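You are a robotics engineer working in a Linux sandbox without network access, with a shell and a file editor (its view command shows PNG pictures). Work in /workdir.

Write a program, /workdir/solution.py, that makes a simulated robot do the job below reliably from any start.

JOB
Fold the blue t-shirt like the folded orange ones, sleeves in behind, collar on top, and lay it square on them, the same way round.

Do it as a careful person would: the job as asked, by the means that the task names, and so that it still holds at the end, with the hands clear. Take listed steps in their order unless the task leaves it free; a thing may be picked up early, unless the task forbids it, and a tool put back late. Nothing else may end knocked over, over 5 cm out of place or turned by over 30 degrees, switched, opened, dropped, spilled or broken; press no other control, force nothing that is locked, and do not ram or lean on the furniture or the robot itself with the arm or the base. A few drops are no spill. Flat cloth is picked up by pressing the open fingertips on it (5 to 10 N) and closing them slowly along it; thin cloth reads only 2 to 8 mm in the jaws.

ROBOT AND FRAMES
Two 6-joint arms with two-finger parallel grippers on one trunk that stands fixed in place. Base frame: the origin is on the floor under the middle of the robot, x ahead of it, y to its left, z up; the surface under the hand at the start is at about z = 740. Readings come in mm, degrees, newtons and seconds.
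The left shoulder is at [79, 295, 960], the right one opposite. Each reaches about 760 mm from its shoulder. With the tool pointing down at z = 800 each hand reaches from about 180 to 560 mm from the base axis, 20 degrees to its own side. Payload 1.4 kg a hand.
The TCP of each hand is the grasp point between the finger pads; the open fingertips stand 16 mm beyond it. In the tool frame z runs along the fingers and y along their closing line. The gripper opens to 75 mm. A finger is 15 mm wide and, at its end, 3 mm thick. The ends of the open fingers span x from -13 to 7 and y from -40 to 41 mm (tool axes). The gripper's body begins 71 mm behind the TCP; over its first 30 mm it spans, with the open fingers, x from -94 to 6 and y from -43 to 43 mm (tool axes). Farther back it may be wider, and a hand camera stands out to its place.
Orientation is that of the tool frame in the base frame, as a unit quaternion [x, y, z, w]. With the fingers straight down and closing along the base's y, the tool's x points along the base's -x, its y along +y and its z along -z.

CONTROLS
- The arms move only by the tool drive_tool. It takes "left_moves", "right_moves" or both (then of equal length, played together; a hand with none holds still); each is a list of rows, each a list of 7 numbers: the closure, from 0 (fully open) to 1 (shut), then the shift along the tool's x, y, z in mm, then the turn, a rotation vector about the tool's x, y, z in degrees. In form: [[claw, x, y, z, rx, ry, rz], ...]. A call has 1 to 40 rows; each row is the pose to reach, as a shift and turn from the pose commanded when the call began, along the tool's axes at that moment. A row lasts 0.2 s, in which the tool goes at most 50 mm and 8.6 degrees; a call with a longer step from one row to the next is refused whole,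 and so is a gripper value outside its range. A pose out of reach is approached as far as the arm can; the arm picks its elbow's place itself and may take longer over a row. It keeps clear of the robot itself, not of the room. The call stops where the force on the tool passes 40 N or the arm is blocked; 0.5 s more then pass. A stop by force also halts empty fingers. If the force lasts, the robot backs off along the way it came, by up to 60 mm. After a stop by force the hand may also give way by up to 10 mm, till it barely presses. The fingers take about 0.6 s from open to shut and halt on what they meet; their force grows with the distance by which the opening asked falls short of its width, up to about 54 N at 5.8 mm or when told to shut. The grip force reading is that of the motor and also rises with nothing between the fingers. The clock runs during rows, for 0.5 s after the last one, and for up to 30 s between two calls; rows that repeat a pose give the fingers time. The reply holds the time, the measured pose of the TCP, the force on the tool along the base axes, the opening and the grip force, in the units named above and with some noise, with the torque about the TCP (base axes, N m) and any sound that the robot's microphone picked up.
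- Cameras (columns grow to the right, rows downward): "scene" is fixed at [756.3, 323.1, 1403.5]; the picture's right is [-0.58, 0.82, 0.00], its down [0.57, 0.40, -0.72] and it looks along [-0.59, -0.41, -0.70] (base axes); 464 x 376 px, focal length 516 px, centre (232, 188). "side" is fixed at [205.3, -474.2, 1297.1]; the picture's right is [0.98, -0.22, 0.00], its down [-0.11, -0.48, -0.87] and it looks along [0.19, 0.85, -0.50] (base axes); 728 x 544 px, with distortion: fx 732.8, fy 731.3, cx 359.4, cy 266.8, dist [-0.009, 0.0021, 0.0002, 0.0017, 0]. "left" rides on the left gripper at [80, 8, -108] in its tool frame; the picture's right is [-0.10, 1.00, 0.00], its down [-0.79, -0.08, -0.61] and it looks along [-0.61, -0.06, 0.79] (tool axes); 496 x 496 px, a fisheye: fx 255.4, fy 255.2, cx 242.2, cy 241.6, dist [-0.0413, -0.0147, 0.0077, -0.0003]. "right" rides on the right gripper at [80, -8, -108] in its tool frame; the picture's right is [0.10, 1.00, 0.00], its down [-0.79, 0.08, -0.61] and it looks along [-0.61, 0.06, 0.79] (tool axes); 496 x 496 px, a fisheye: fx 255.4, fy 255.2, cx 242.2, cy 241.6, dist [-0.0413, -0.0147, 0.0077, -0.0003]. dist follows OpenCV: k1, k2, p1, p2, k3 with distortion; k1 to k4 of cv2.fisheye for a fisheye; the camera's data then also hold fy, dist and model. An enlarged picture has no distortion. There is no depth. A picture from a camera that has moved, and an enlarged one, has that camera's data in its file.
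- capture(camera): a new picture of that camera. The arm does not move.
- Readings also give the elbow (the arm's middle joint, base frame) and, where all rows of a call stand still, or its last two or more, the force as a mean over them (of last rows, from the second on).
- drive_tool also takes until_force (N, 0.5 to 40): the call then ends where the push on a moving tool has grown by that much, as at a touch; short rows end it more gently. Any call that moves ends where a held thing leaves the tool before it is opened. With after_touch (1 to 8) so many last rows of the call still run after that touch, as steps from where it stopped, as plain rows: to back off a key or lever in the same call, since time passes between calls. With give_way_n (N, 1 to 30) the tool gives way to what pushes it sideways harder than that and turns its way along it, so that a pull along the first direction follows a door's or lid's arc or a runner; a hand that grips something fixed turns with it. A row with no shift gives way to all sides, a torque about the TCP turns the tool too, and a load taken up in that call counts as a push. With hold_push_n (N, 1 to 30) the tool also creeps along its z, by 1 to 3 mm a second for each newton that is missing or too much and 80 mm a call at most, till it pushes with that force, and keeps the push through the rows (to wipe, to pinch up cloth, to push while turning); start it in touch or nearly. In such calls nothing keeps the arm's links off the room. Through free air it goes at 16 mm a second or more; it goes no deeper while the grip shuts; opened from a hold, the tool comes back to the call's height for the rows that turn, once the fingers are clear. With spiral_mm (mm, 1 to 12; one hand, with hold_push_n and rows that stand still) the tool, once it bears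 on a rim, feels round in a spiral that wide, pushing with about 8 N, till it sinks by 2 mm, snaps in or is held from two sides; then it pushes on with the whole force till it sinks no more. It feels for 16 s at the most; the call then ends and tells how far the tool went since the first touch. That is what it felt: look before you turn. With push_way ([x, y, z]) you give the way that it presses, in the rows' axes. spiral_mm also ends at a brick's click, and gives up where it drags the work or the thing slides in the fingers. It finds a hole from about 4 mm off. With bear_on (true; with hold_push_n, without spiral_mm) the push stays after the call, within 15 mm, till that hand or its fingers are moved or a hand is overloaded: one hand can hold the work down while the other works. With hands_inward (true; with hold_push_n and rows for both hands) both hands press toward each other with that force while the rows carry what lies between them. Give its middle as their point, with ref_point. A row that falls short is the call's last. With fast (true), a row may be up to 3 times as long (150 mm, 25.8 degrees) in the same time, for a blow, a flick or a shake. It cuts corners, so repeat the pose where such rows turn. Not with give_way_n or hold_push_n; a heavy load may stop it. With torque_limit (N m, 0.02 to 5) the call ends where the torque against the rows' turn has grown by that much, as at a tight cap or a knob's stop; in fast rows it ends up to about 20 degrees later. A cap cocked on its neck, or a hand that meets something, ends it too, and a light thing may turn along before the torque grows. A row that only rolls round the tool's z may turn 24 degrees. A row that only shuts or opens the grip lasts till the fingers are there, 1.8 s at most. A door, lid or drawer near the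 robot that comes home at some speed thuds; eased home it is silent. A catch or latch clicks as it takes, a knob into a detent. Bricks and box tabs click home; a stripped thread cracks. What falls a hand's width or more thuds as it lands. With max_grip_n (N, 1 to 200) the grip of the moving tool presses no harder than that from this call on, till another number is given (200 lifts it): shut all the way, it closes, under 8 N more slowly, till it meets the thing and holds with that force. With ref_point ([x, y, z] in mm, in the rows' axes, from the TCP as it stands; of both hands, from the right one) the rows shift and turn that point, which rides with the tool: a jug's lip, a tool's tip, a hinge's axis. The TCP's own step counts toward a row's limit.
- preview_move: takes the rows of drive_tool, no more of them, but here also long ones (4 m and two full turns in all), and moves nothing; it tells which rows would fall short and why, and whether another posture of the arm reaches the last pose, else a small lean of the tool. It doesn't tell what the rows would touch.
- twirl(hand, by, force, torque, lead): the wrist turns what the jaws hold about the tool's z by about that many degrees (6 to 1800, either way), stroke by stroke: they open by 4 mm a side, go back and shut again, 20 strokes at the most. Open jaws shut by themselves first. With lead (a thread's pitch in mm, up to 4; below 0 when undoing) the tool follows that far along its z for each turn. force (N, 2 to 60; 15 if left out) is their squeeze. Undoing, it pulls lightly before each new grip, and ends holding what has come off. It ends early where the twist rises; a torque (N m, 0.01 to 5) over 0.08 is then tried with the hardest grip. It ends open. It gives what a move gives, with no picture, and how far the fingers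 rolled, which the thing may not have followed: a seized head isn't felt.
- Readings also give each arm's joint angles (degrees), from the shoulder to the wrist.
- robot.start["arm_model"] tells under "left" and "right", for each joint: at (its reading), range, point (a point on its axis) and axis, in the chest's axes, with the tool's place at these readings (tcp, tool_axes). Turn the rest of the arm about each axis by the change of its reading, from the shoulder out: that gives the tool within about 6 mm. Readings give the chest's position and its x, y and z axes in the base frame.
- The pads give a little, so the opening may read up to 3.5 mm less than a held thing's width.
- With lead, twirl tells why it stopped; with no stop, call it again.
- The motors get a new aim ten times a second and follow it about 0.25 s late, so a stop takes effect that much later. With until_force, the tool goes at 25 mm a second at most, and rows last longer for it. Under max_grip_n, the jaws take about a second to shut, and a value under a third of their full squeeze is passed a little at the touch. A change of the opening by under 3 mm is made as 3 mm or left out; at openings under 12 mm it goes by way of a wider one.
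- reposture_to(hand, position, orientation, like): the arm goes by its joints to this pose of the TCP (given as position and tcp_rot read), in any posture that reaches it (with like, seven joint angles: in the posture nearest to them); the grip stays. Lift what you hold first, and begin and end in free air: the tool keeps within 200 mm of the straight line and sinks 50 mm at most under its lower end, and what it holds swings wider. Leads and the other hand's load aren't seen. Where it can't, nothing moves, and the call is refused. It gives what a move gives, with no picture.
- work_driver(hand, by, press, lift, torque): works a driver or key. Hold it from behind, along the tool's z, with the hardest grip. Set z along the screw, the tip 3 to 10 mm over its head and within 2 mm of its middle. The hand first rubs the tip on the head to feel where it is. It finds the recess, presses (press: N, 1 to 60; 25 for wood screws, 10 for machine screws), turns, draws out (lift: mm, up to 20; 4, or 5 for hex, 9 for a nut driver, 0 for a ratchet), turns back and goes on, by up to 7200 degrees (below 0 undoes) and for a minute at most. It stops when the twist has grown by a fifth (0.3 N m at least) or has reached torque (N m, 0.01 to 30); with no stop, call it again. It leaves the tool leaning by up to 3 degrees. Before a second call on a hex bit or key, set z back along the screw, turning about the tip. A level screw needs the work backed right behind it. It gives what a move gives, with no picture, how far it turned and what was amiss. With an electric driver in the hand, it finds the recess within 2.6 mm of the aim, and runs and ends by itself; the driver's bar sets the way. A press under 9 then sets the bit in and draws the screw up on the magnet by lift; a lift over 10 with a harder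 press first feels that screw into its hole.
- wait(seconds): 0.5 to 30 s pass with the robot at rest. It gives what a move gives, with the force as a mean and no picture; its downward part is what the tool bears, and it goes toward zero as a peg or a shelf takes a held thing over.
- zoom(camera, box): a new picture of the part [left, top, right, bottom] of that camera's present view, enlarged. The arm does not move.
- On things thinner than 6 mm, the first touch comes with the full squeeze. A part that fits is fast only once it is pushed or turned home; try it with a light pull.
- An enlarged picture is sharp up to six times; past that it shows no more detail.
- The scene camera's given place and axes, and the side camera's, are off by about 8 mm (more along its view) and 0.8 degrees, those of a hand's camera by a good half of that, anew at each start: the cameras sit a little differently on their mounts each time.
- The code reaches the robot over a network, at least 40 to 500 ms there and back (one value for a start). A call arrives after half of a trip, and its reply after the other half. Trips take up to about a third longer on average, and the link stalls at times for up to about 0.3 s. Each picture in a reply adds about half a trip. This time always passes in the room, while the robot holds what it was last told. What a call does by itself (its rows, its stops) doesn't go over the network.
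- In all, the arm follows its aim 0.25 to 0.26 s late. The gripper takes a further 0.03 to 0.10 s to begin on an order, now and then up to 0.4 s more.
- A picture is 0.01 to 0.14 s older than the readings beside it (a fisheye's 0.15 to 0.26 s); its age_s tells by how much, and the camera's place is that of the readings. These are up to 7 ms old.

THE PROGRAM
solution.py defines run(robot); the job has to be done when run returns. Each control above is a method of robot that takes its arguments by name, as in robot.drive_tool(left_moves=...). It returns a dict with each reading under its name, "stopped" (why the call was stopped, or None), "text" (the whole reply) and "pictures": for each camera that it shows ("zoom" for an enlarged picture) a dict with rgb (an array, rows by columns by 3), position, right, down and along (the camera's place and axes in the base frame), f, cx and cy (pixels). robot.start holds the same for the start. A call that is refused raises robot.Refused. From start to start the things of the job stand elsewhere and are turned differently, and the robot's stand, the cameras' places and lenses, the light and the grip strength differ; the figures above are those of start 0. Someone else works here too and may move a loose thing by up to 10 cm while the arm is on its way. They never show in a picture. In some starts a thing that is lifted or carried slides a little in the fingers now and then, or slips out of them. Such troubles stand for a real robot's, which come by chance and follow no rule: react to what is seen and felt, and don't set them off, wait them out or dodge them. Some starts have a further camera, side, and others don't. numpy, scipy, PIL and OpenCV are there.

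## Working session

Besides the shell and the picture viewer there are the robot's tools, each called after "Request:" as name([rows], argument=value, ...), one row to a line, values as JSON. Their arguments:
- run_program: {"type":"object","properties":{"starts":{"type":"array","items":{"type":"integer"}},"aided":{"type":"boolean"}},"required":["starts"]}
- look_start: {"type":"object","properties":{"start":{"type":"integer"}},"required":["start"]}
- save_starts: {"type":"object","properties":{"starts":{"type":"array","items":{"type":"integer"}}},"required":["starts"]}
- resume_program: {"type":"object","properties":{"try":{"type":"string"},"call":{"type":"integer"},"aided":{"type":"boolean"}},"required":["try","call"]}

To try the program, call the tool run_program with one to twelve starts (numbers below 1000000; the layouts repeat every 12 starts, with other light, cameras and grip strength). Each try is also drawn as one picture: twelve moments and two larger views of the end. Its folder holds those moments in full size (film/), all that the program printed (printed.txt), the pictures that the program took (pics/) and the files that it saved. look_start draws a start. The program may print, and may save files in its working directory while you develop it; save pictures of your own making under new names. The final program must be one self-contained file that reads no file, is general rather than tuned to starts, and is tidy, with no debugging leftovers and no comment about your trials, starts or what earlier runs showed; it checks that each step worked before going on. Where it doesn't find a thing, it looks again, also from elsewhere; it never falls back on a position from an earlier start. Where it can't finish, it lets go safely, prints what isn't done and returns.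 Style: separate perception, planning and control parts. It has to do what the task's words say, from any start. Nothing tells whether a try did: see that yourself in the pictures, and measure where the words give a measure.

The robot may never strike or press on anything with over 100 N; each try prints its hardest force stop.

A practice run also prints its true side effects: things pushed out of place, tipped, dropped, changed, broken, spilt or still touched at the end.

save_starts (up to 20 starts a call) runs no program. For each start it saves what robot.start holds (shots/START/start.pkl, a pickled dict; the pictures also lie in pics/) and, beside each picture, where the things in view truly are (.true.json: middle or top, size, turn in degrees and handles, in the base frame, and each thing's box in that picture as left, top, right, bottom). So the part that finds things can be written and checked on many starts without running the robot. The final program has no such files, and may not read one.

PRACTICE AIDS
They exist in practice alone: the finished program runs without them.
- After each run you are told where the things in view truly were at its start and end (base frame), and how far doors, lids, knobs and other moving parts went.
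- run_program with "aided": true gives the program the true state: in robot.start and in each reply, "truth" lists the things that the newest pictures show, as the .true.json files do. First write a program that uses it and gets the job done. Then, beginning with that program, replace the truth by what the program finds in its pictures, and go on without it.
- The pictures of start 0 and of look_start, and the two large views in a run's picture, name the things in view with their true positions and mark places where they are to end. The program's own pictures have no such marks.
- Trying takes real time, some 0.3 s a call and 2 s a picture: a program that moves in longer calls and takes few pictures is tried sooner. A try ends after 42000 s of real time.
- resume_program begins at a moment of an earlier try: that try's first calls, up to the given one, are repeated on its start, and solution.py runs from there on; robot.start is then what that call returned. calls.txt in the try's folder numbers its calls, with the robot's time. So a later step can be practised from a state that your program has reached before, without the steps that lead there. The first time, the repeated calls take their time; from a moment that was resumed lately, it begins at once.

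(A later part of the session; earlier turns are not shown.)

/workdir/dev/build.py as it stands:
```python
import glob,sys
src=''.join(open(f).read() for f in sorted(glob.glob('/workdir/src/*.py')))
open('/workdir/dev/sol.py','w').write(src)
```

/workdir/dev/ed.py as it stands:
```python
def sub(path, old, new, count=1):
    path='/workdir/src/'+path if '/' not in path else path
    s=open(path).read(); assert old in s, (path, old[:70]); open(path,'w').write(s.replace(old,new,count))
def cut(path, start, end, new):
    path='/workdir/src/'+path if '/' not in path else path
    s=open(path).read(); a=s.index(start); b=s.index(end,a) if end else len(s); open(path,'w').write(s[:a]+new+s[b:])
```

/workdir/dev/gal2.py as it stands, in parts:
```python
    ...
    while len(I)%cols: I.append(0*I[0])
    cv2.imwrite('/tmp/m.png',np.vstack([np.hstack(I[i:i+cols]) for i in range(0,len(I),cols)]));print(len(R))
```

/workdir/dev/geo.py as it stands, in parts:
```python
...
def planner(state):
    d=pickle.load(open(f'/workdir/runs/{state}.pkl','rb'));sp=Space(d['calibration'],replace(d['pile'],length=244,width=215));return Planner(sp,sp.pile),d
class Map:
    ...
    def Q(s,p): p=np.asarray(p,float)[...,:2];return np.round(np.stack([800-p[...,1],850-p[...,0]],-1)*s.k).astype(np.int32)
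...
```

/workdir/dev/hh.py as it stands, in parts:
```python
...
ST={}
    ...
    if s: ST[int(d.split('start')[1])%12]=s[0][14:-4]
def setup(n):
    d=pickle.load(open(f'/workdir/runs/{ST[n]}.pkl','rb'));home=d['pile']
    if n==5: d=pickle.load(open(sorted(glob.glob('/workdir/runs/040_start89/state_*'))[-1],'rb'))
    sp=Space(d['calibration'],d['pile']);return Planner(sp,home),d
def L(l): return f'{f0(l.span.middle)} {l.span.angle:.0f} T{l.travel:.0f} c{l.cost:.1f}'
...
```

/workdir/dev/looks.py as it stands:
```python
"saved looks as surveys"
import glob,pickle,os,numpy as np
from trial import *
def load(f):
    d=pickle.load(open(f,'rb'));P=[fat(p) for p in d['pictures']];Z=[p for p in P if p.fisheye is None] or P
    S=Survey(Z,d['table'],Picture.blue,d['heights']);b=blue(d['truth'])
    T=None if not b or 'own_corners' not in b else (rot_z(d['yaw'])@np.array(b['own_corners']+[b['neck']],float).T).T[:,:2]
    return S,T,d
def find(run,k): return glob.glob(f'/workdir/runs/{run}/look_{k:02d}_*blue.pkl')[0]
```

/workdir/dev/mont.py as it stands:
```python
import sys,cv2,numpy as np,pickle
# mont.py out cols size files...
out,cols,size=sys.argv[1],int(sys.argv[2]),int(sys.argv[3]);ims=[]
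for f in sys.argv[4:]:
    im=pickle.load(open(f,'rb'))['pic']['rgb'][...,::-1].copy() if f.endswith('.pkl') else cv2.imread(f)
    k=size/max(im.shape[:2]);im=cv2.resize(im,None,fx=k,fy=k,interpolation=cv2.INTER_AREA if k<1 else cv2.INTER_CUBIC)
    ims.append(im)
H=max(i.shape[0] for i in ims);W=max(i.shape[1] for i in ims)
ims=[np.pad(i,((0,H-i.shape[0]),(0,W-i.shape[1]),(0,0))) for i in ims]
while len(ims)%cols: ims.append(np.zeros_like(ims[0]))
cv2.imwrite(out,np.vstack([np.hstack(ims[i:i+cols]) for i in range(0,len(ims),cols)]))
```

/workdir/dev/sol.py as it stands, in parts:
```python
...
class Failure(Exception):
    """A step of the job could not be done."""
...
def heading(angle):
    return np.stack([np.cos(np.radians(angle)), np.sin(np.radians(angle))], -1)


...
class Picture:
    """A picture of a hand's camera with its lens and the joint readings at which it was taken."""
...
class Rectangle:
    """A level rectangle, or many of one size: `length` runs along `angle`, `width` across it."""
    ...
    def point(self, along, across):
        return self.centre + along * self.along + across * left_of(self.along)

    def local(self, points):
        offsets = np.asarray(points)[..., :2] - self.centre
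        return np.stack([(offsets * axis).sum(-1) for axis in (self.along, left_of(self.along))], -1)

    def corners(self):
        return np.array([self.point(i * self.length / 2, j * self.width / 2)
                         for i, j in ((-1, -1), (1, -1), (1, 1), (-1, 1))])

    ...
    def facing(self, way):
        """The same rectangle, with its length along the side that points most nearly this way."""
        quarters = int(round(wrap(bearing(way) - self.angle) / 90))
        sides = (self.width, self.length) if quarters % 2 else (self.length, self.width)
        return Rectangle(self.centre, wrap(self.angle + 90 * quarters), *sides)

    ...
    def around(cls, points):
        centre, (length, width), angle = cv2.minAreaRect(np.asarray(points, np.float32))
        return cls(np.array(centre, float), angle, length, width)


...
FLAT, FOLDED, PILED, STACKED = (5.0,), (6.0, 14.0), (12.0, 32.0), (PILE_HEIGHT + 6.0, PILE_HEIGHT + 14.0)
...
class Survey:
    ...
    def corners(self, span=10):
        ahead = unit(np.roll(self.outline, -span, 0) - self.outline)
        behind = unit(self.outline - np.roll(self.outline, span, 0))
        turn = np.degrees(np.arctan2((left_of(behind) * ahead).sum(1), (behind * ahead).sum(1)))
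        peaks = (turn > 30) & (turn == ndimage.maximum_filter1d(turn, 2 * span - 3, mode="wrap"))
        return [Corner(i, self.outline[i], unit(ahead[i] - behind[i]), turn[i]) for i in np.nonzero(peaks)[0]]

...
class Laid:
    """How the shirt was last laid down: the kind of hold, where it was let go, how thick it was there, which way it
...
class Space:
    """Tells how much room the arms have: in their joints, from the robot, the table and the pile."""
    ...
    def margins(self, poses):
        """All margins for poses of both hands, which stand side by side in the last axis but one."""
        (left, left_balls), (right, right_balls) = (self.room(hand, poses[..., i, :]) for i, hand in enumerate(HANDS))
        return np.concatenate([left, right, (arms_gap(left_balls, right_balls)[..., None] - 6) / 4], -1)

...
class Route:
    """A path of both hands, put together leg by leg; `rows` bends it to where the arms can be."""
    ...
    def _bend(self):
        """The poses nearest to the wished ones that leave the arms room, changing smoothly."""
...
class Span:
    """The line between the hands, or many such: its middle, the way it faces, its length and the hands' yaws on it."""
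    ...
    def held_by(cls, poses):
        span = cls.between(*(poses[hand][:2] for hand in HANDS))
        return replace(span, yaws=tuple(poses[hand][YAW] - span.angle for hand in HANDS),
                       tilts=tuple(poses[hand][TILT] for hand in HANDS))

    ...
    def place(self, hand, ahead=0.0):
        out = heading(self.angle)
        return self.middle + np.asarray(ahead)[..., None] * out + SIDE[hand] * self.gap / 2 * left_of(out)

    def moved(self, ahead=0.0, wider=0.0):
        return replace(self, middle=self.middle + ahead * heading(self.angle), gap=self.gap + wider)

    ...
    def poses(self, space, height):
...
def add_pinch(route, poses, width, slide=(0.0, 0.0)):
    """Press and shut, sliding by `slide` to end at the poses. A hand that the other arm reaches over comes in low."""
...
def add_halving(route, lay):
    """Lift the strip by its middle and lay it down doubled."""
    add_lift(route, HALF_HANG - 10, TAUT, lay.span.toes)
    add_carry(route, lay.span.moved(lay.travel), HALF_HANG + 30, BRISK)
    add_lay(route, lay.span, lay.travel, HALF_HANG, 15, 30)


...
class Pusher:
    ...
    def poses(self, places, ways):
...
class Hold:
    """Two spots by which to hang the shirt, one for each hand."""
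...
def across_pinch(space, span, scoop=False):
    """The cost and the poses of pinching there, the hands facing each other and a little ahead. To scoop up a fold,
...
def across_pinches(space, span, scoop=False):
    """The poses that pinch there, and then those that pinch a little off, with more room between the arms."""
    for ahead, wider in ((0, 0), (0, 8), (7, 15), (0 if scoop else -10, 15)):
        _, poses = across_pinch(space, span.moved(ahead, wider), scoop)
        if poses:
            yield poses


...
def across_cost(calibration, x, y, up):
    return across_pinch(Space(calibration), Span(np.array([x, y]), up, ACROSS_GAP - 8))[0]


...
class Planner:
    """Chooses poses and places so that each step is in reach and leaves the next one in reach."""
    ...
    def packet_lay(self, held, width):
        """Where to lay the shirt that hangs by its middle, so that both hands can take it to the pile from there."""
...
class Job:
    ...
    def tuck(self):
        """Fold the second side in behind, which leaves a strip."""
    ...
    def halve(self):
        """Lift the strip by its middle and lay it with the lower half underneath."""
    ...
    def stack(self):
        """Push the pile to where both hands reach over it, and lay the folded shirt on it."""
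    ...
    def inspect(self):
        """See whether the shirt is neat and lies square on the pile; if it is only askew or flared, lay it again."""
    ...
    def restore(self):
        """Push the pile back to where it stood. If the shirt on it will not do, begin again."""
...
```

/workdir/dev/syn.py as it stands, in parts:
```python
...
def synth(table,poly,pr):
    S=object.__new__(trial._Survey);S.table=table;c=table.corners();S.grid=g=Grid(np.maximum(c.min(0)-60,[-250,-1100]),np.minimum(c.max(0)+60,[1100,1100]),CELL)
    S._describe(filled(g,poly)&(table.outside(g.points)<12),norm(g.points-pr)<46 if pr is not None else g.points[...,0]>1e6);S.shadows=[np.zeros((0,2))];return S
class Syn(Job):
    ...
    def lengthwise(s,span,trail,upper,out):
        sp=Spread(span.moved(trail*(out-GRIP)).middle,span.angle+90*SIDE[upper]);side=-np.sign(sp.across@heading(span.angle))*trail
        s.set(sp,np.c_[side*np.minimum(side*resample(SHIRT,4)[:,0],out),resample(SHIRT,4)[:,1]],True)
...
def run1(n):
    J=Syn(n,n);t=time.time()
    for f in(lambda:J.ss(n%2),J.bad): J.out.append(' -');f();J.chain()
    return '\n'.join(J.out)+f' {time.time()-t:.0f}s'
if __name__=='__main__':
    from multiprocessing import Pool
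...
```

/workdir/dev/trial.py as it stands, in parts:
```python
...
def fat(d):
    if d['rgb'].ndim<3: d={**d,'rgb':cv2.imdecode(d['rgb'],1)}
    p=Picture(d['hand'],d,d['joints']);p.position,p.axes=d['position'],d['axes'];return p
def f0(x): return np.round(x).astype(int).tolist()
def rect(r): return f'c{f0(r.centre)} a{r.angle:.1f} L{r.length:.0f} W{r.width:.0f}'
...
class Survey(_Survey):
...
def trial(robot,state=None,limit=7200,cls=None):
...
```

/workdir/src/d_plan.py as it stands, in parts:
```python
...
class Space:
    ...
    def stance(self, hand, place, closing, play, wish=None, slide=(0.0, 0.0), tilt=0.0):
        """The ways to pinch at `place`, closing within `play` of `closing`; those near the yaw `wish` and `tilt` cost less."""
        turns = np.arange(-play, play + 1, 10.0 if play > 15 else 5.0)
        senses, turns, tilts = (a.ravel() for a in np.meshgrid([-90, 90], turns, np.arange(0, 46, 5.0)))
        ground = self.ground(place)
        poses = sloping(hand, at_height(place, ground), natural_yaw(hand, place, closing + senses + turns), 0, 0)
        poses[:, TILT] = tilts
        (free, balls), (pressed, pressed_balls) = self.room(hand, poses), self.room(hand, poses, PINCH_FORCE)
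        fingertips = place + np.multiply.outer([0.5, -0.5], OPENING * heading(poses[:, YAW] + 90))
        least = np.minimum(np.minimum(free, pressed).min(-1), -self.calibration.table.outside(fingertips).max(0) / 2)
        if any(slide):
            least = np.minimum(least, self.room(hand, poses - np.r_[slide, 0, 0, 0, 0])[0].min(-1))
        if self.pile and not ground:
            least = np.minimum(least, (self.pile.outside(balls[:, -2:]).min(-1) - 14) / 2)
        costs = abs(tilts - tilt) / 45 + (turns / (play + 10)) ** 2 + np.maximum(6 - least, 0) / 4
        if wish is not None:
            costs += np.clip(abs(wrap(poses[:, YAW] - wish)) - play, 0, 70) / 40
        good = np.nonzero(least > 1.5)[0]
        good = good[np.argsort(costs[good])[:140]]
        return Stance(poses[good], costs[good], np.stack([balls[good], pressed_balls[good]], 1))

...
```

```bash
cd /workdir/dev; export OMP_NUM_THREADS=1; cat > /tmp/e.py <<'EOF'
from ed import *
sub('d_plan.py','turns, np.arange(0, 46, 5.0)))','turns, np.arange(-15 if tilt else 0, 46, 5.0)))')
EOF
PYTHONPATH=. python3 /tmp/e.py && python3 build.py; cat > /tmp/t.py <<'EOF'
import sys;sys.path.insert(0,'/workdir/dev')
from hh import *
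for n in (4,100):
    if n<12: P,d=setup(n)
    else: P,d=planner(glob.glob(f'/workdir/runs/041_start{n}/state*')[0][14:-4])
    for x in range(465,370,-15): print(x,'   '.join(' '.join(f'{min(across_cost(P.space.calibration,x,y,u),9):.0f}' for y in range(-120,-290,-15)) for u in (80,90,100)))
    print([f0(q) for q in across_pinch(P.space,Span(np.array([425,-200]),90,116))[1].values()])
P,d=setup(3)
for x in range(510,370,-15): print(x,'   '.join(' '.join(f'{min(across_cost(P.space.calibration,x,y,u),9):.0f}' for y in range(210,-70,-30)) for u in (-75,-90,-100)))
EOF
time python3 /tmp/t.py
```

```text
465 9 9 9 9 9 9 9 9 9 9 9 9   9 9 9 9 9 9 9 9 9 9 9 9   9 9 9 9 9 9 9 9 9 9 9 9
450 9 9 9 9 3 9 9 9 9 9 9 9   9 9 9 9 9 9 9 9 9 9 9 9   9 9 9 9 9 9 9 9 9 9 9 9
435 2 2 2 2 2 2 2 2 2 3 9 9   9 9 9 9 9 9 9 3 9 9 9 9   9 9 9 9 9 9 9 9 9 9 9 9
420 2 2 2 2 2 2 2 2 2 2 9 9   9 2 2 2 2 2 2 2 9 9 9 9   9 9 9 9 9 9 9 9 9 9 9 9
405 2 1 1 1 1 1 1 2 2 2 2 9   2 2 2 2 2 2 2 2 3 9 9 9   3 3 3 3 9 9 9 9 9 9 9 9
390 9 2 2 2 2 2 2 2 2 2 2 9   9 9 3 3 3 3 3 3 9 9 9 9   9 9 9 9 9 9 9 9 9 9 9 9
375 9 9 3 2 2 2 3 3 3 9 9 9   9 9 9 9 9 9 9 9 9 9 9 9   9 9 9 9 9 9 9 9 9 9 9 9
[[367, -200, 740, -5, 45, 0], [483, -200, 740, 5, -5, 0]]
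465 9 9 9 9 9 9 9 3 3 9 9 9   9 9 9 9 9 9 9 9 9 9 9 9   9 9 9 9 9 9 9 9 9 9 9 9
450 9 3 3 3 3 3 3 3 3 9 9 9   9 9 9 9 3 3 3 9 9 9 9 9   9 9 9 9 9 9 9 9 9 9 9 9
435 2 2 2 2 2 2 2 2 2 3 9 9   2 2 2 2 3 3 3 3 9 9 9 9   9 9 9 9 9 9 9 9 9 9 9 9
420 2 2 2 2 2 2 2 2 2 2 9 9   2 2 2 2 2 2 2 2 9 9 9 9   3 3 3 3 3 3 9 9 9 9 9 9
405 2 2 2 1 1 1 1 2 2 2 2 9   2 2 2 2 2 2 2 2 3 9 9 9   3 3 3 3 3 3 9 9 9 9 9 9
390 3 2 2 2 2 2 2 2 2 2 3 9   9 9 9 3 3 3 9 9 9 9 9 9   9 9 9 9 9 9 9 9 9 9 9 9
375 9 9 2 2 2 2 2 3 9 9 9 9   9 9 9 9 9 9 9 9 9 9 9 9   9 9 9 9 9 9 9 9 9 9 9 9
[[367, -200, 740, -5, 45, 0], [483, -200, 740, 5, -5, 0]]
510 9 9 9 9 3 2 3 9 9 9   9 9 9 9 9 9 9 9 9 9   9 9 9 9 9 9 9 9 9 9
495 9 9 9 3 2 2 2 3 9 9   9 9 9 9 9 9 9 9 9 9   9 9 9 9 9 9 9 9 9 9
480 9 9 9 3 2 2 2 2 9 9   9 9 9 9 9 9 9 9 9 9   9 9 9 9 9 9 9 9 9 9
465 2 2 2 3 2 2 2 2 2 9   9 9 9 9 9 9 9 9 3 9   9 9 9 9 9 9 9 9 9 9
450 2 2 2 2 2 2 2 2 2 2   2 2 9 9 9 9 9 3 2 9   9 9 9 9 9 9 9 9 9 9
435 1 1 1 1 2 2 1 1 1 1   2 2 2 2 9 9 9 3 2 3   9 2 2 9 9 9 9 9 9 9
420 1 1 1 1 1 1 1 1 1 1   2 2 2 2 2 2 9 3 2 2   9 3 3 3 9 9 9 9 9 9
405 2 2 1 1 1 2 1 1 1 1   4 3 3 9 9 9 5 3 2 2   9 9 9 9 9 9 9 9 9 9
390 2 2 1 1 1 2 2 2 2 2   9 9 9 9 9 9 9 9 9 3   9 9 9 9 9 9 9 9 9 9
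375 3 2 2 2 2 2 2 2 3 9   9 9 9 9 9 3 3 9 9 9   9 9 9 9 9 9 9 9 9 9
real	0m14.576s
user	0m12.752s
sys	0m1.820s
```

```bash
cd /workdir/dev; export OMP_NUM_THREADS=1; cat > syn2.py <<'EOF'
"dry run of the end game on synthetic outlines: syn2.py layouts"
from syn import *
class Syn2(Syn):
    def look_at_pile(s,p): s.planner=Planner(s.space,s.pile_home)
    def shove(s,t): s.out.append(f'   shove {t.pusher} {rect(t.end)}');super().shove(t)
    def tow(s,t): s.out.append('   TOW');raise Failure('tow')
    def pinch(s,poses,*a): s.out.append(f'   pinch {[f0(p[[0,1,3,4]]) for p in poses.values()]} skews {f0(Span.held_by(poses).skews)}');super().pinch(poses,*a)
    def box(s,B,pr): s.S=synth(s.calibration.table,B.corners(),B.point(pr,0))
    def end(s):
        P=s.planner;c=P.collar_hand;l=P.lay(Hold("fold",hang=WING_HANG+TOP_FOLD,collar=c),425,1);s.out.append('  fold '+L(l))
        s.laid=Laid('fold',[l.span.place(h) for h in HANDS],[4,4],heading(l.span.angle));s.lengthwise(l.span.moved(4),1,c,98)
        assert s.tuck()==s.halve
        s.box(Rectangle(l.span.moved(73).middle+s.rng.normal(0,10,2),l.span.angle+90*SIDE[c]+s.rng.normal(0,2.5),467,186),60)
        old=P.packet_lay
        def pl(*a): s.pl=r=old(*a);s.out.append('  packet '+L(r));return r
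        P.packet_lay=pl;assert s.halve()==s.stack
        s.box(Rectangle(s.pl.span.moved(HALF_HANG-FOLDED_LENGTH/2).middle+s.rng.normal(0,8,2),s.pl.span.angle+s.rng.normal(0,2.5),240,205),-52)
        for k in range(8):
            if s.stack()!=s.stack: break
        for k in range(8):
            s.box(replace(s.space.pile,length=240,width=210),-52)
            if not (s.restore() if k else s.inspect()): break
        s.out.append(f'  {s.undone} {s.pile_astray}')
def run2(n):
    J=Syn2(n,n);t=time.time();sol.print=lambda *a:0
    try: J.end()
    except Exception: J.out.append(traceback.format_exc(limit=-3))
    return '\n'.join(J.out)+f' {time.time()-t:.0f}s'
if __name__=='__main__':
    from multiprocessing import Pool
    with Pool(2) as p:
        for x in p.imap(run2,map(int,sys.argv[1:])): print(x)
EOF
python3 - <<'EOF'
s=open('/workdir/dev/hh.py').read()
s=s.replace("def setup(n):\n","for d in glob.glob('/workdir/runs/041_start*'): ST[int(d.split('start')[1])]=glob.glob(d+'/state_*')[0][14:-4]\ndef setup(n):\n")
open('/workdir/dev/hh.py','w').write(s)
EOF
time python3 syn2.py 4 100 5 8 104 3
```

```text
== 4
  fold [340, -200] -5 T360 c4.9
   pinch [[477, -6, -92, 20], [477, -430, -92, 0]] skews [-2, 2]
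  packet [480, -60] 20 T234 c2.7
   pinch [[360, -229, -10, 45], [480, -239, 0, -5]] skews [-5, -5]
   shove Pusher(hand='right', width=75.0, tilt=-14, lean=0, cost=0.0) c[401, -295] a13.7 L255 W223
Traceback (most recent call last):
  File "/workdir/dev/sol.py", line 2544, in stack
    return self.lay_on_pile(survey, packet)
           ~~~~~~~~~~~~~~~~^^^^^^^^^^^^^^^^
  File "/workdir/dev/sol.py", line 2551, in lay_on_pile
    poses = self.planner.stacking(fold.moved(wider=-2 * SIDE_INSET))
  File "/workdir/dev/sol.py", line 2109, in stacking
    raise Unreachable("the folded shirt is out of reach")
sol.Unreachable: the folded shirt is out of reach
 108s
== 100
  fold [340, -200] -5 T360 c4.6
   pinch [[480, -3, -94, 20], [464, -429, -94, 0]] skews [-1, 1]
  packet [480, -40] -5 T234 c3.3
   pinch [[358, -226, -12, 45], [479, -231, 3, -5]] skews [-10, -5]
   shove Pusher(hand='right', width=75.0, tilt=-14, lean=0, cost=0.0) c[391, -352] a3.9 L253 W222
   pinch [[490, 32, -73, 40], [483, -106, 77, 25]] skews [20, 10]
   shove Pusher(hand='right', width=75.0, tilt=-14, lean=0, cost=0.0) c[187, -564] a-67.7 L253 W222
   shove Pusher(hand='right', width=75.0, tilt=-14, lean=0, cost=0.0) c[117, -591] a-67.5 L253 W222
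  None False 75s
== 5
  fold [340, 200] 5 T360 c2.5
   pinch [[464, 419, 95, 0], [487, -6, 95, 20]] skews [1, -1]
  packet [320, 300] -5 T234 c2.2
   pinch [[476, 235, 0, -5], [357, 224, 15, 40]] skews [-5, -10]
  hem 4.8 up-0 gap 200 [[495, 197, -50, 15], [296, 207, 43, 20]] lay [660, 180] -20 T-480 c1.9
   pinch [[495, 197, -50, 15], [296, 207, 43, 20]] skews [-47, -46]
  the blue shirt is not neatly folded False 127s
== 8
  fold [340, -200] -5 T360 c2.5
   pinch [[488, -25, -88, 25], [442, -450, 82, 0]] skews [8, 2]
  packet [420, -40] 5 T234 c1.2
   pinch [[350, -234, -16, 40], [469, -246, -1, -5]] skews [-10, -5]
   shove Pusher(hand='right', width=0, tilt=-12, lean=10, cost=1.0) c[217, -686] a0.0 L247 W225
   shove Pusher(hand='right', width=0, tilt=-12, lean=10, cost=1.0) c[306, -643] a27.3 L247 W225
   shove Pusher(hand='right', width=0, tilt=-12, lean=10, cost=1.0) c[355, -574] a46.6 L247 W225
   shove Pusher(hand='right', width=75.0, tilt=-8, lean=0, cost=0.4) c[411, -420] a69.1 L247 W225
   shove Pusher(hand='right', width=0, tilt=-12, lean=10, cost=1.0) c[455, -310] a30.9 L247 W225
Traceback (most recent call last):
  File "/workdir/dev/sol.py", line 2544, in stack
    return self.lay_on_pile(survey, packet)
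           ~~~~~~~~~~~~~~~~^^^^^^^^^^^^^^^^
  File "/workdir/dev/sol.py", line 2551, in lay_on_pile
    poses = self.planner.stacking(fold.moved(wider=-2 * SIDE_INSET))
  File "/workdir/dev/sol.py", line 2109, in stacking
    raise Unreachable("the folded shirt is out of reach")
sol.Unreachable: the folded shirt is out of reach
 267s
== 104
  fold [340, -200] -5 T360 c2.4
   pinch [[506, -4, -86, 30], [470, -428, 84, 0]] skews [9, 1]
  packet [420, -60] 15 T234 c0.9
   pinch [[353, -213, -10, 40], [472, -223, -5, -5]] skews [-5, 0]
   shove Pusher(hand='right', width=0, tilt=-12, lean=22, cost=1.5) c[209, -712] a-1.2 L247 W227
   shove Pusher(hand='right', width=0, tilt=-12, lean=22, cost=1.5) c[290, -665] a24.7 L247 W227
   shove Dragger(hand='right', tilt=15, ahead=50, cost=3.0) c[287, -564] a15.5 L247 W227
   shove Pusher(hand='right', width=75.0, tilt=-14, lean=0, cost=0.0) c[426, -438] a68.7 L247 W227
   shove Pusher(hand='right', width=0, tilt=-12, lean=10, cost=1.0) c[471, -329] a30.5 L247 W227
   pinch [[421, 7, -65, 40], [456, -129, 95, 20]] skews [10, 10]
   shove Pusher(hand='right', width=0, tilt=-12, lean=10, cost=1.0) c[465, -442] a-0.8 L247 W227
   shove Pusher(hand='right', width=0, tilt=-12, lean=10, cost=1.0) c[415, -544] a-27.4 L247 W227
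   shove Pusher(hand='right', width=75.0, tilt=-8, lean=0, cost=0.4) c[147, -664] a-68.4 L247 W227
   shove Pusher(hand='right', width=75.0, tilt=-14, lean=0, cost=0.0) c[264, -636] a-84.7 L247 W227
   shove Pusher(hand='right', width=75.0, tilt=-8, lean=0, cost=0.4) c[115, -697] a-39.6 L247 W227
  None False 230s
== 3
  fold [340, 100] 10 T360 c1.7
   pinch [[466, 319, -79, 0], [536, -103, 91, 25]] skews [1, 9]
  packet [340, 160] -5 T234 c0.8
  packet [320, 200] 0 T234 c0.7
  packet [320, 200] 0 T234 c0.6
   pinch [[473, 124, 14, -5], [339, 102, -1, 20]] skews [5, 10]
   shove Pusher(hand='right', width=75.0, tilt=-14, lean=0, cost=0.0) c[420, -188] a3.9 L247 W217
   pinch [[307, 270, -77, 25], [301, 131, 73, 40]] skews [15, 15]
   shove Pusher(hand='right', width=75.0, tilt=-14, lean=0, cost=0.0) c[421, -338] a-3.0 L247 W217
  None False 159s
real	8m54.944s
user	15m13.320s
sys	0m43.837s
```

```bash
cd /workdir/dev; export OMP_NUM_THREADS=1; cat > pk.py <<'EOF'
"packet lay and berth: pk.py layouts"
from hh import *
def one(n):
    P,d=setup(n);s=-1 if n%12==5 else 1;rot=n%12 in(4,5,8)
    sp=Span(np.array([413,-210*s]),85*s,118) if rot else Span(np.array([412,113]),-80,118)
    poses=next(across_pinches(P.space,sp));t=time.time();l=P.packet_lay(Span.held_by(poses),201);t=time.time()-t
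    r=Route(P.space,d['row']);add_pinch(r,poses,WIDE);add_halving(r,l);least,Q=r._bend();m=P.space.margins(Q);m[~np.array(r.slack).any((1,2))]=9;k,j=np.unravel_index(m.argmin(),m.shape)
    print(n,[f0(p) for p in poses.values()],L(l),f'{t:.0f}s','berth',rect(P.berth),'least',round(least,1),k,len(Q),j,f0(Q[k]))
    M=Map(P,.6);M.box(P.berth,(0,0,255),1);M.box(Rectangle(l.span.moved(HALF_HANG-FOLDED_LENGTH/2).middle,l.span.angle,240,205),(255,0,0))
    for x in range(240,640,20):
        for y in range(-500,200,20):
            c=across_pinch(Space(P.space.calibration),Span(np.array([x,y*s]),l.span.angle,130),True)[0]
            if c<9: cv2.putText(M.im,str(int(c)),tuple((M.Q((x,y*s))+[-3,4]).tolist()),0,.35,(0,0,0),1)
    return M.im[40:520,360:900] if s>0 and rot else M.im[40:520,60:600]
if __name__=='__main__':
    from multiprocessing import Pool
    with Pool(2) as p: cv2.imwrite('/tmp/m.png',np.hstack(p.map(one,map(int,sys.argv[1:]))[:3]))
EOF
time python3 pk.py 4 5 8 3
```

```text
5 [[472, 215, 740, 0, -5, 0], [354, 205, 740, 10, 35, 0]] [320, 300] -5 T234 c2.2 97s berth c[533, -26] a36.0 L239 W259 least 2.0 16 59 16 [[472, 215, 796, 1, -4, -1], [352, 175, 789, 12, 41, 0]]
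3 [[470, 123, 740, 15, -5, 0], [354, 103, 740, -5, 30, 0]] [340, 180] 0 T234 c0.8 49s berth c[420, -188] a3.9 L247 W217 least 1.1 28 61 16 [[470, 123, 770, 16, -6, -1], [354, 103, 770, -2, 34, 2]]
4 [[354, -205, 740, -5, 45, 0], [472, -215, 740, 0, -5, 0]] [480, -60] 20 T234 c2.7 91s berth c[366, -291] a-21.1 L255 W223 least 1.7 28 63 16 [[354, -205, 800, -6, 47, -1], [472, -215, 800, -1, -3, 0]]
8 [[354, -205, 740, -10, 35, 0], [472, -215, 740, 0, -5, 0]] [420, -40] 5 T234 c1.2 86s berth c[400, -317] a-9.5 L247 W225 least 0.5 30 64 16 [[353, -205, 835, -12, 51, -8], [473, -215, 835, -1, -1, 4]]
real	3m10.191s
user	5m30.886s
sys	0m17.957s
```

View /tmp/m.png

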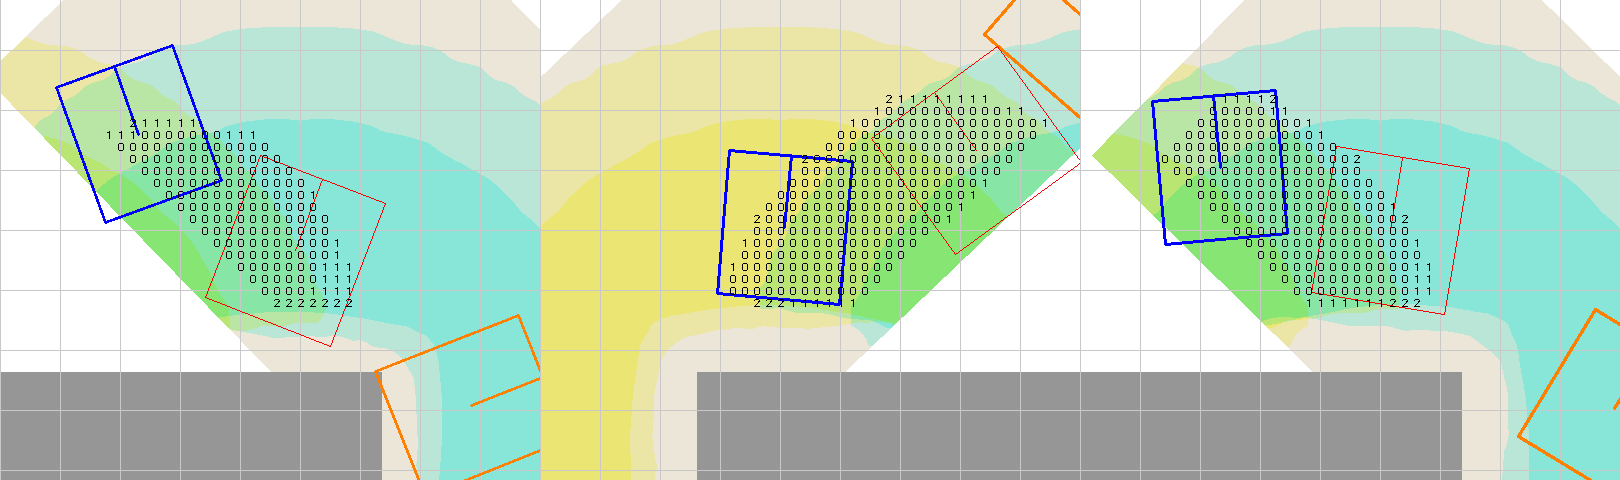

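```bash
cd /workdir/dev; grep -h ">> pile c\|>> shove\|>> truth" ../runs/040_start89/log.txt | cut -c1-230; grep -h ">> pile c" ../runs/040_start{84,85,87,90,93,94,95}/log.txt | cut -c9- | tr '\n' '|'; ls ../runs/040_start89/top*orange*; python3 mont.py /tmp/m.png 4 400 ../runs/040_start89/top*orange* ../runs/041_start100/top*orange*
```

```text
>> truth [('blue t-s', [395, 261, 766], None, None), ('folded o', [612, 68, 771], -58.0, 0)]
>> pile c[596, 67] a31.1 L242 W221
>> shove Dragger(hand='right', tilt=45, ahead=-50, cost=4.0) from c[596, 67] a31.1 L242 W221 to c[637, -35] a36.1 L242 W221 goal c[744, -227] a46.1 L242 W221 [573, 111, 781, 39, 45, 0] [619, -16, 781, 27, 45, 0]
>> truth [('blue t-s', [395, 261, 766], None, None), ('folded o', [633, 2, 771], -55.0, 0), ('folded o', [624, 27, 750], -58.0, 0)]
>> pile c[617, 6] a34.1 L234 W239
>> shove Dragger(hand='right', tilt=45, ahead=-50, cost=4.0) from c[617, 6] a34.1 L234 W239 to c[657, -69] a34.1 L234 W239 goal c[737, -219] a34.1 L234 W239 [593, 50, 781, 33, 45, 0] [645, -47, 781, 23, 45, 0]
>> truth [('blue t-s', [395, 261, 766], None, None), ('folded o', [670, -69, 771], -48.0, 0), ('folded o', [655, -42, 750], -51.0, 0)]
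>> pile c[650, -63] a41.7 L234 W246
>> shove Dragger(hand='right', tilt=45, ahead=0, cost=3.5) from c[650, -63] a41.7 L234 W246 to c[686, -146] a41.7 L234 W246 goal c[722, -228] a41.7 L234 W246 [650, -63, 781, 22, 45, 0] [696, -169, 781, 12, 45, 0]
>> truth [('blue t-s', [395, 261, 766], None, None), ('folded o', [699, -152, 771], -39.0, 0), ('folded o', [678, -121, 750], -43.0, 0)]
>> pile c[676, -146] a49.6 L233 W247
>> shove Pusher(hand='right', width=0, tilt=-12, lean=22, cost=1.5) from c[676, -146] a49.6 L233 W247 to c[736, -213] a45.5 L233 W247 goal c[736, -213] a45.5 L233 W247 [590, -45, 740, 131, -12, -22] [666, -115, 740, 122, -12, -22]
>> truth [('blue t-s', [395, 261, 766], None, None), ('folded o', [764, -216, 771], -41.0, 0), ('folded o', [743, -187, 750], -45.0, 0)]
>> pile c[747, -215] a49.0 L239 W259
c[536, -318] a-1.4 L242 W211|c[535, -317] a-1.2 L241 W212|c[531, -223] a7.0 L240 W212|c[433, -374] a9.9 L242 W216|c[434, -375] a10.1 L242 W216|c[408, -245] a16.9 L242 W212|c[421, -338] a-3.0 L247 W217|c[421, -338] a-4.1 L247 W216|c[425, -200] a4.6 L248 W218|c[533, -457] a-14.0 L245 W214|c[532, -458] a-14.0 L245 W214|c[537, -362] a3.1 L245 W214|c[528, -276] a18.9 L245 W214|c[496, -354] a-23.6 L241 W213|c[496, -355] a-23.2 L241 W213|c[485, -139] a8.2 L242 W215|c[441, -336] a24.8 L242 W217|c[441, -336] a24.7 L242 W217|c[555, -277] a-19.9 L243 W213|c[552, -279] a-19.8 L241 W211|c[544, -197] a-2.1 L241 W213|c[529, -58] a7.7 L243 W213|../runs/040_start89/top_01_start_orange.png
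../runs/040_start89/top_03_spread_orange.png
../runs/040_start89/top_05_spread_orange.png
../runs/040_start89/top_07_spread_orange.png
../runs/040_start89/top_09_spread_orange.png
```

View /tmp/m.png

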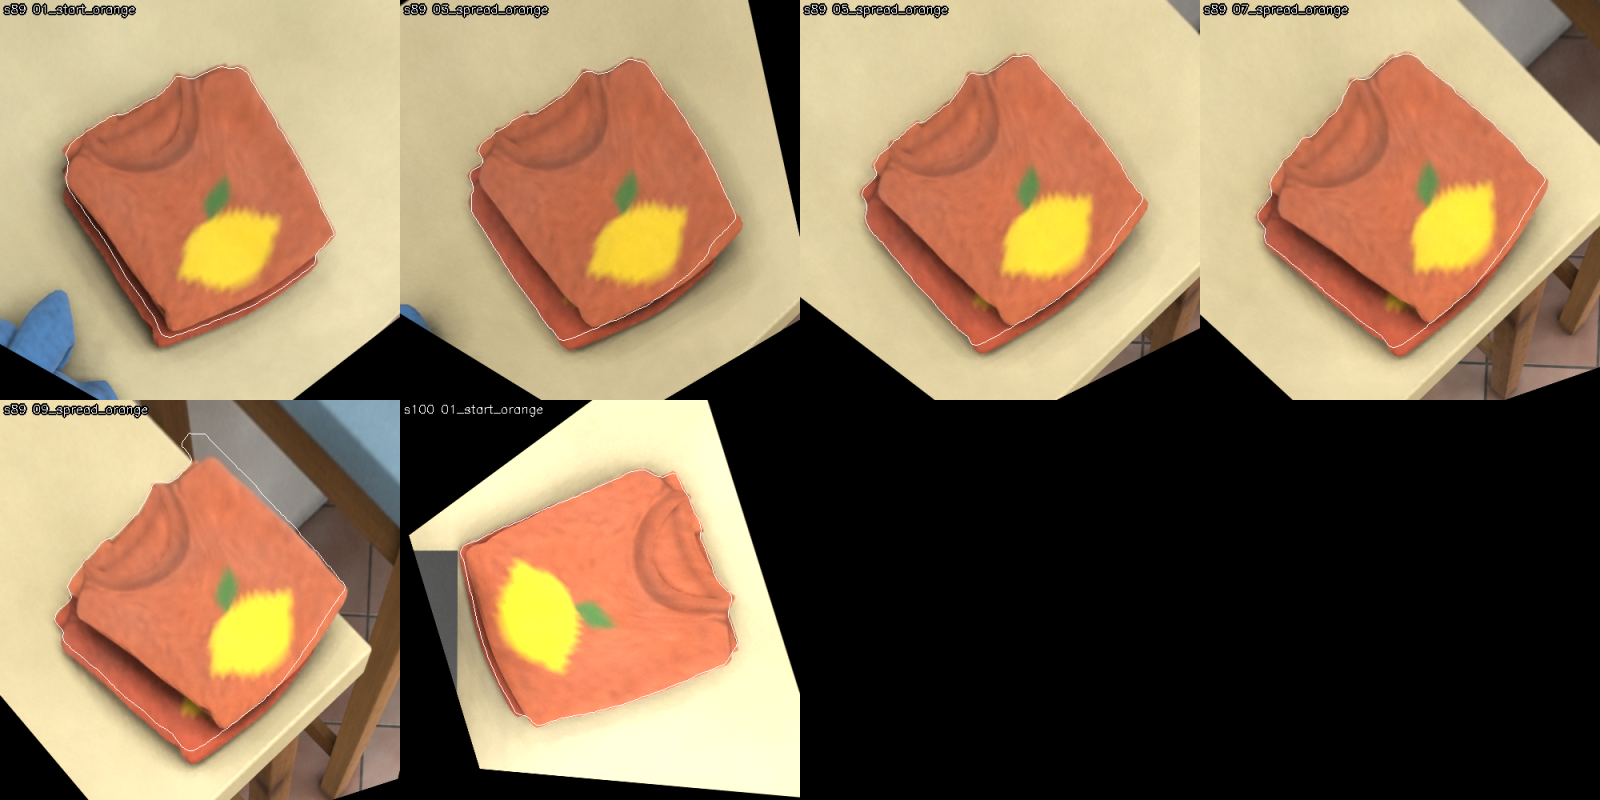

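```bash
cd /workdir/dev; export OMP_NUM_THREADS=1; sed -n '1,13p;44,210p' ../src/f_pile.py; cat > /tmp/t.py <<'EOF'
import sys;sys.path.insert(0,'/workdir/dev')
from looks import *
import trial;trial.said=lambda *a:0
for st in ('040_start89','040_start90','040_start93','040_start95','040_start87','041_start100','041_start104'):
  o=[]
  for f in sorted(glob.glob(f'/workdir/runs/{st}/look_*orange*')):
    L=pickle.load(open(f,'rb'))
    S=sol.Survey([fat(p) for p in L['pictures']],L['table'],Picture.orange,PILED)
    if S.found and S.face_up: B=Rectangle.around(S.outline).facing(S.centre-S.print_centre);o.append((round(B.length),round(B.width),f0(B.local(S.print_centre))))
  print(st,o)
EOF
python3 /tmp/t.py
```

```text
# ======================================================================================
# Planning: pushing the pile to where both hands reach over it, and back
# ======================================================================================

FINGER_FACE = 7.0  # from the fingertips' middle to their flat side
SHOVE_LAG, DRAG_LAG = 12.0, 25.0  # how far the pile trails the hand's aim
FRICTION_RADII = np.array([75.0, 115.0])  # between which the pile's friction on the table acts
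BLIND_STROKE = 120.0  # how far a hand that does not steer may move the pile before the next look
SHELF = Rectangle((SHELF_LOW + SHELF_HIGH)[:2] / 2, 0.0, *(SHELF_HIGH - SHELF_LOW)[:2])



def shoved(box, drift, bend, run):
    """Where a box gets to on an arc that sets off `drift` beside its length and curves by `bend` radians a mm."""
    turn = np.degrees(bend * run)
    chord = run * np.sinc(turn / 360)
    return replace(box, centre=box.centre + chord[..., None] * heading(box.angle + drift + turn / 2), angle=box.angle + turn)


@dataclass(frozen=True)
class Pusher:
    """A way to push the pile by its side: with both fingers, which steer, or with a leaning tip, which reaches farther."""
    hand: str
    width: float
    tilt: float
    lean: float
    cost: float

    lag, run_up = SHOVE_LAG, RUN_UP

    @property
    def steers(self):
        return not self.lean

    def seat(self, box):
        """How far ahead of the moving box's middle the fingertips are."""
        return -box.length / 2 - FINGER_FACE

    def poses(self, places, ways):
        yaws = natural_yaw(self.hand, places, ways + 180)
        off = outward(self.hand, places) - yaws
        if self.lean:
            yaws = yaws + np.sign(off) * np.clip(abs(off) - 105, 0, 35)
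        return np.stack(np.broadcast_arrays(*np.moveaxis(at_height(places, 0.0), -1, 0), yaws, self.tilt,
                                            self.lean * np.sign(off)), -1)


@dataclass(frozen=True)
class Dragger:
    """A way to drag the bare pile by pressing lightly on its top. It reaches farthest, but does not steer."""
    hand: str
    tilt: float
    ahead: float
    cost: float

    width, lag, run_up, steers = OPENING, DRAG_LAG, 0.0, False

    def seat(self, box):
        return self.ahead

    def poses(self, places, ways):
        return sloping(self.hand, at_height(places, PILE_HEIGHT), outward(self.hand, places) + 0 * ways, self.tilt, 0)


PUSHERS = [Pusher(hand, *kind) for hand in HANDS for kind in
           ((OPENING, -14, 0, 0.0), (OPENING, -8, 0, 0.4), (0, -12, 10, 1.0), (0, -12, 22, 1.5), (0, -12, 33, 3.0))]
DRAGGERS = [Dragger(hand, tilt, ahead, cost - ahead / 100) for hand in HANDS
            for tilt, cost in ((15, 3.5), (45, 3.5), (55, 5.5)) for ahead in (-50, 0, 50)]


@functools.lru_cache(None)
def pushing_reach(calibration, pusher):
    return Reach(Space(calibration), pusher.hand, lambda places, ways: [pusher.poses(places, ways)])


@dataclass
class Shove:
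    """A push that moves the pile toward its edge at `turn`, acting `offset` left of its middle."""
    pile: Rectangle
    turn: float
    pusher: Pusher
    offset: float
    drift: float
    bend: float
    run: float

    def _after(self, run):
        return shoved(leading_with(self.pile, self.turn), self.drift, self.bend, run)

    @property
    def stroke(self):
        return self.run if self.pusher.steers else self.run / np.ceil(self.run / BLIND_STROKE)

    @property
    def goal(self):
        return leading_with(self._after(self.run), -self.turn)

    @property
    def end(self):
        return leading_with(self._after(self.stroke), -self.turn)

    @property
    def poses(self):
        boxes = self._after(np.linspace(0, self.stroke + self.pusher.lag, int(self.stroke / 40) + 2))
        return self.pusher.poses(boxes.point(self.pusher.seat(boxes), self.offset), boxes.angle)


class PileMover:
    """Finds a short series of pushes that leaves the pile well placed."""

    DRIFT, BEND, RUN = np.meshgrid(np.arange(-18.0, 19, 6), np.linspace(-1 / 180, 1 / 180, 15), np.arange(0.0, 620, 15))

    def __init__(self, calibration, pushers, depth):
        self.calibration, self.pushers, self.depth = calibration, pushers, depth

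    def _efforts(self, pile, turn, garment):
        """Where each arc takes the pile and what it costs, and a function that gives the shove along one of them."""
        boxes = shoved(leading_with(pile, turn), self.DRIFT, self.BEND, self.RUN)
        first, acts = boxes.pick(np.s_[:, :, :1]), -np.multiply.outer(FRICTION_RADII ** 2, self.BEND[..., :1])
        ways, costs = [], []
        for pusher in self.pushers:
            reach, seat = pushing_reach(self.calibration, pusher), pusher.seat(boxes)
            for shift in (-22, 0, 22) if pusher.steers else (0,):
                offset = acts.mean(0) + shift + seat * np.sin(np.radians(self.DRIFT[..., :1]))
                landing = first.point(seat - pusher.run_up, offset[..., None])
                room = reach.cost(landing, first.angle) + (100 * (garment.outside(landing) < 45) if garment else 0)
                room += 100 * (abs(offset) > boxes.width / 2 - 25 - pusher.width / 2)
                if room.min() < 1.5:
                    room = np.maximum.accumulate(np.maximum(reach.cost(boxes.point(seat, offset[..., None]), boxes.angle), room), -1)
                steering = (((acts - acts.mean(0) - shift) / 30) ** 4).max(0) if pusher.steers else 0.3 * self.RUN / BLIND_STROKE
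                ways.append((pusher, offset))
                costs.append(np.where(room < 1.5, room + pusher.cost + steering, np.inf) + self.RUN / 300)
        costs = np.array(costs)
        trouble = (20 * overhang(self.calibration.table, boxes.corners(), 0).sum(0) + crowding(boxes, SHELF, 12)
                   + (crowding(boxes, garment) if garment else 0))
        efforts = (costs.min(0) + np.maximum.accumulate(trouble, -1) - trouble[..., :1] + np.where(self.RUN, 0.7, np.inf)
                   + (self.DRIFT / 20) ** 2 + (self.BEND * 200) ** 2)

        def shove(index):
            arc = np.unravel_index(index, self.RUN.shape)
            pusher, offset = ways[costs[(slice(None), *arc)].argmin()]
            return Shove(pile, turn, pusher, offset[arc[:2]][0], self.DRIFT[arc], self.BEND[arc], self.RUN[arc])

        ends = leading_with(boxes, -turn)
        return replace(ends, centre=ends.centre.reshape(-1, 2), angle=ends.angle.ravel()), efforts.ravel(), shove

    def plan(self, pile, goal_cost, garment=None, extra=lambda end: 0.0):
        """The least cost of pushes and of where they leave the pile, with an `extra` cost of that place; and the pushes."""
        series = [(goal_cost(pile).item(), 0.0, pile, [])]
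        front = series[:]
        for _ in range(self.depth):
            front = sorted((longer for old in front for longer in self._extended(*old[1:], goal_cost, garment, 200 // len(front))),
                           key=lambda found: found[0])
            series, front = series + front, front[:1] + front[1::len(front) // 24 + 1]
        index, cost = cheapest(np.array([found[0] for found in series]), lambda i: extra(series[i][2]), 100)
        return cost, series[index][3]

    def _extended(self, spent, pile, shoves, goal_cost, garment, count):
        """The best ways to go on with one more push on each side, no two of which end alike."""
        for turn in (90, -90, 0, 180):
            ends, efforts, shove = self._efforts(pile, turn, garment)
            arcs = np.nonzero(efforts < 12)[0]
            totals = spent + efforts[arcs] + goal_cost(ends.pick(arcs))
            order = np.argsort(totals)
            cells = np.round(np.c_[ends.centre[arcs] / 25, ends.angle[arcs] / 8])[order]
            for k in order[np.sort(np.unique(cells, axis=0, return_index=True)[1])[:count]]:
                yield totals[k], spent + efforts[arcs[k]], ends.pick(arcs[k]), shoves + [shove(arcs[k])]

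    def homing(self, pile, home, garment=None):
        return self.plan(pile, lambda piles: 2.5 * misplacement(piles, home) ** 2, garment)
040_start89 [(236, 213, [-57, 5]), (228, 231, [-63, -8]), (228, 238, [-63, -7]), (227, 240, [-63, -6]), (228, 238, [-64, -4])]
040_start90 [(238, 206, [-60, 7]), (239, 206, [-59, 7]), (239, 206, [-59, 7]), (239, 206, [-59, 7])]
040_start93 [(235, 205, [-58, 7]), (235, 205, [-58, 7]), (236, 207, [-59, 5])]
040_start95 [(237, 205, [-59, 5]), (235, 203, [-59, 6]), (235, 205, [-58, 7]), (237, 205, [-59, 6])]
040_start87 [(241, 209, [-60, 7]), (241, 208, [-60, 6]), (242, 210, [-61, 7])]
041_start100 [(247, 214, [-62, 8])]
041_start104 [(241, 219, [-58, 7])]
```

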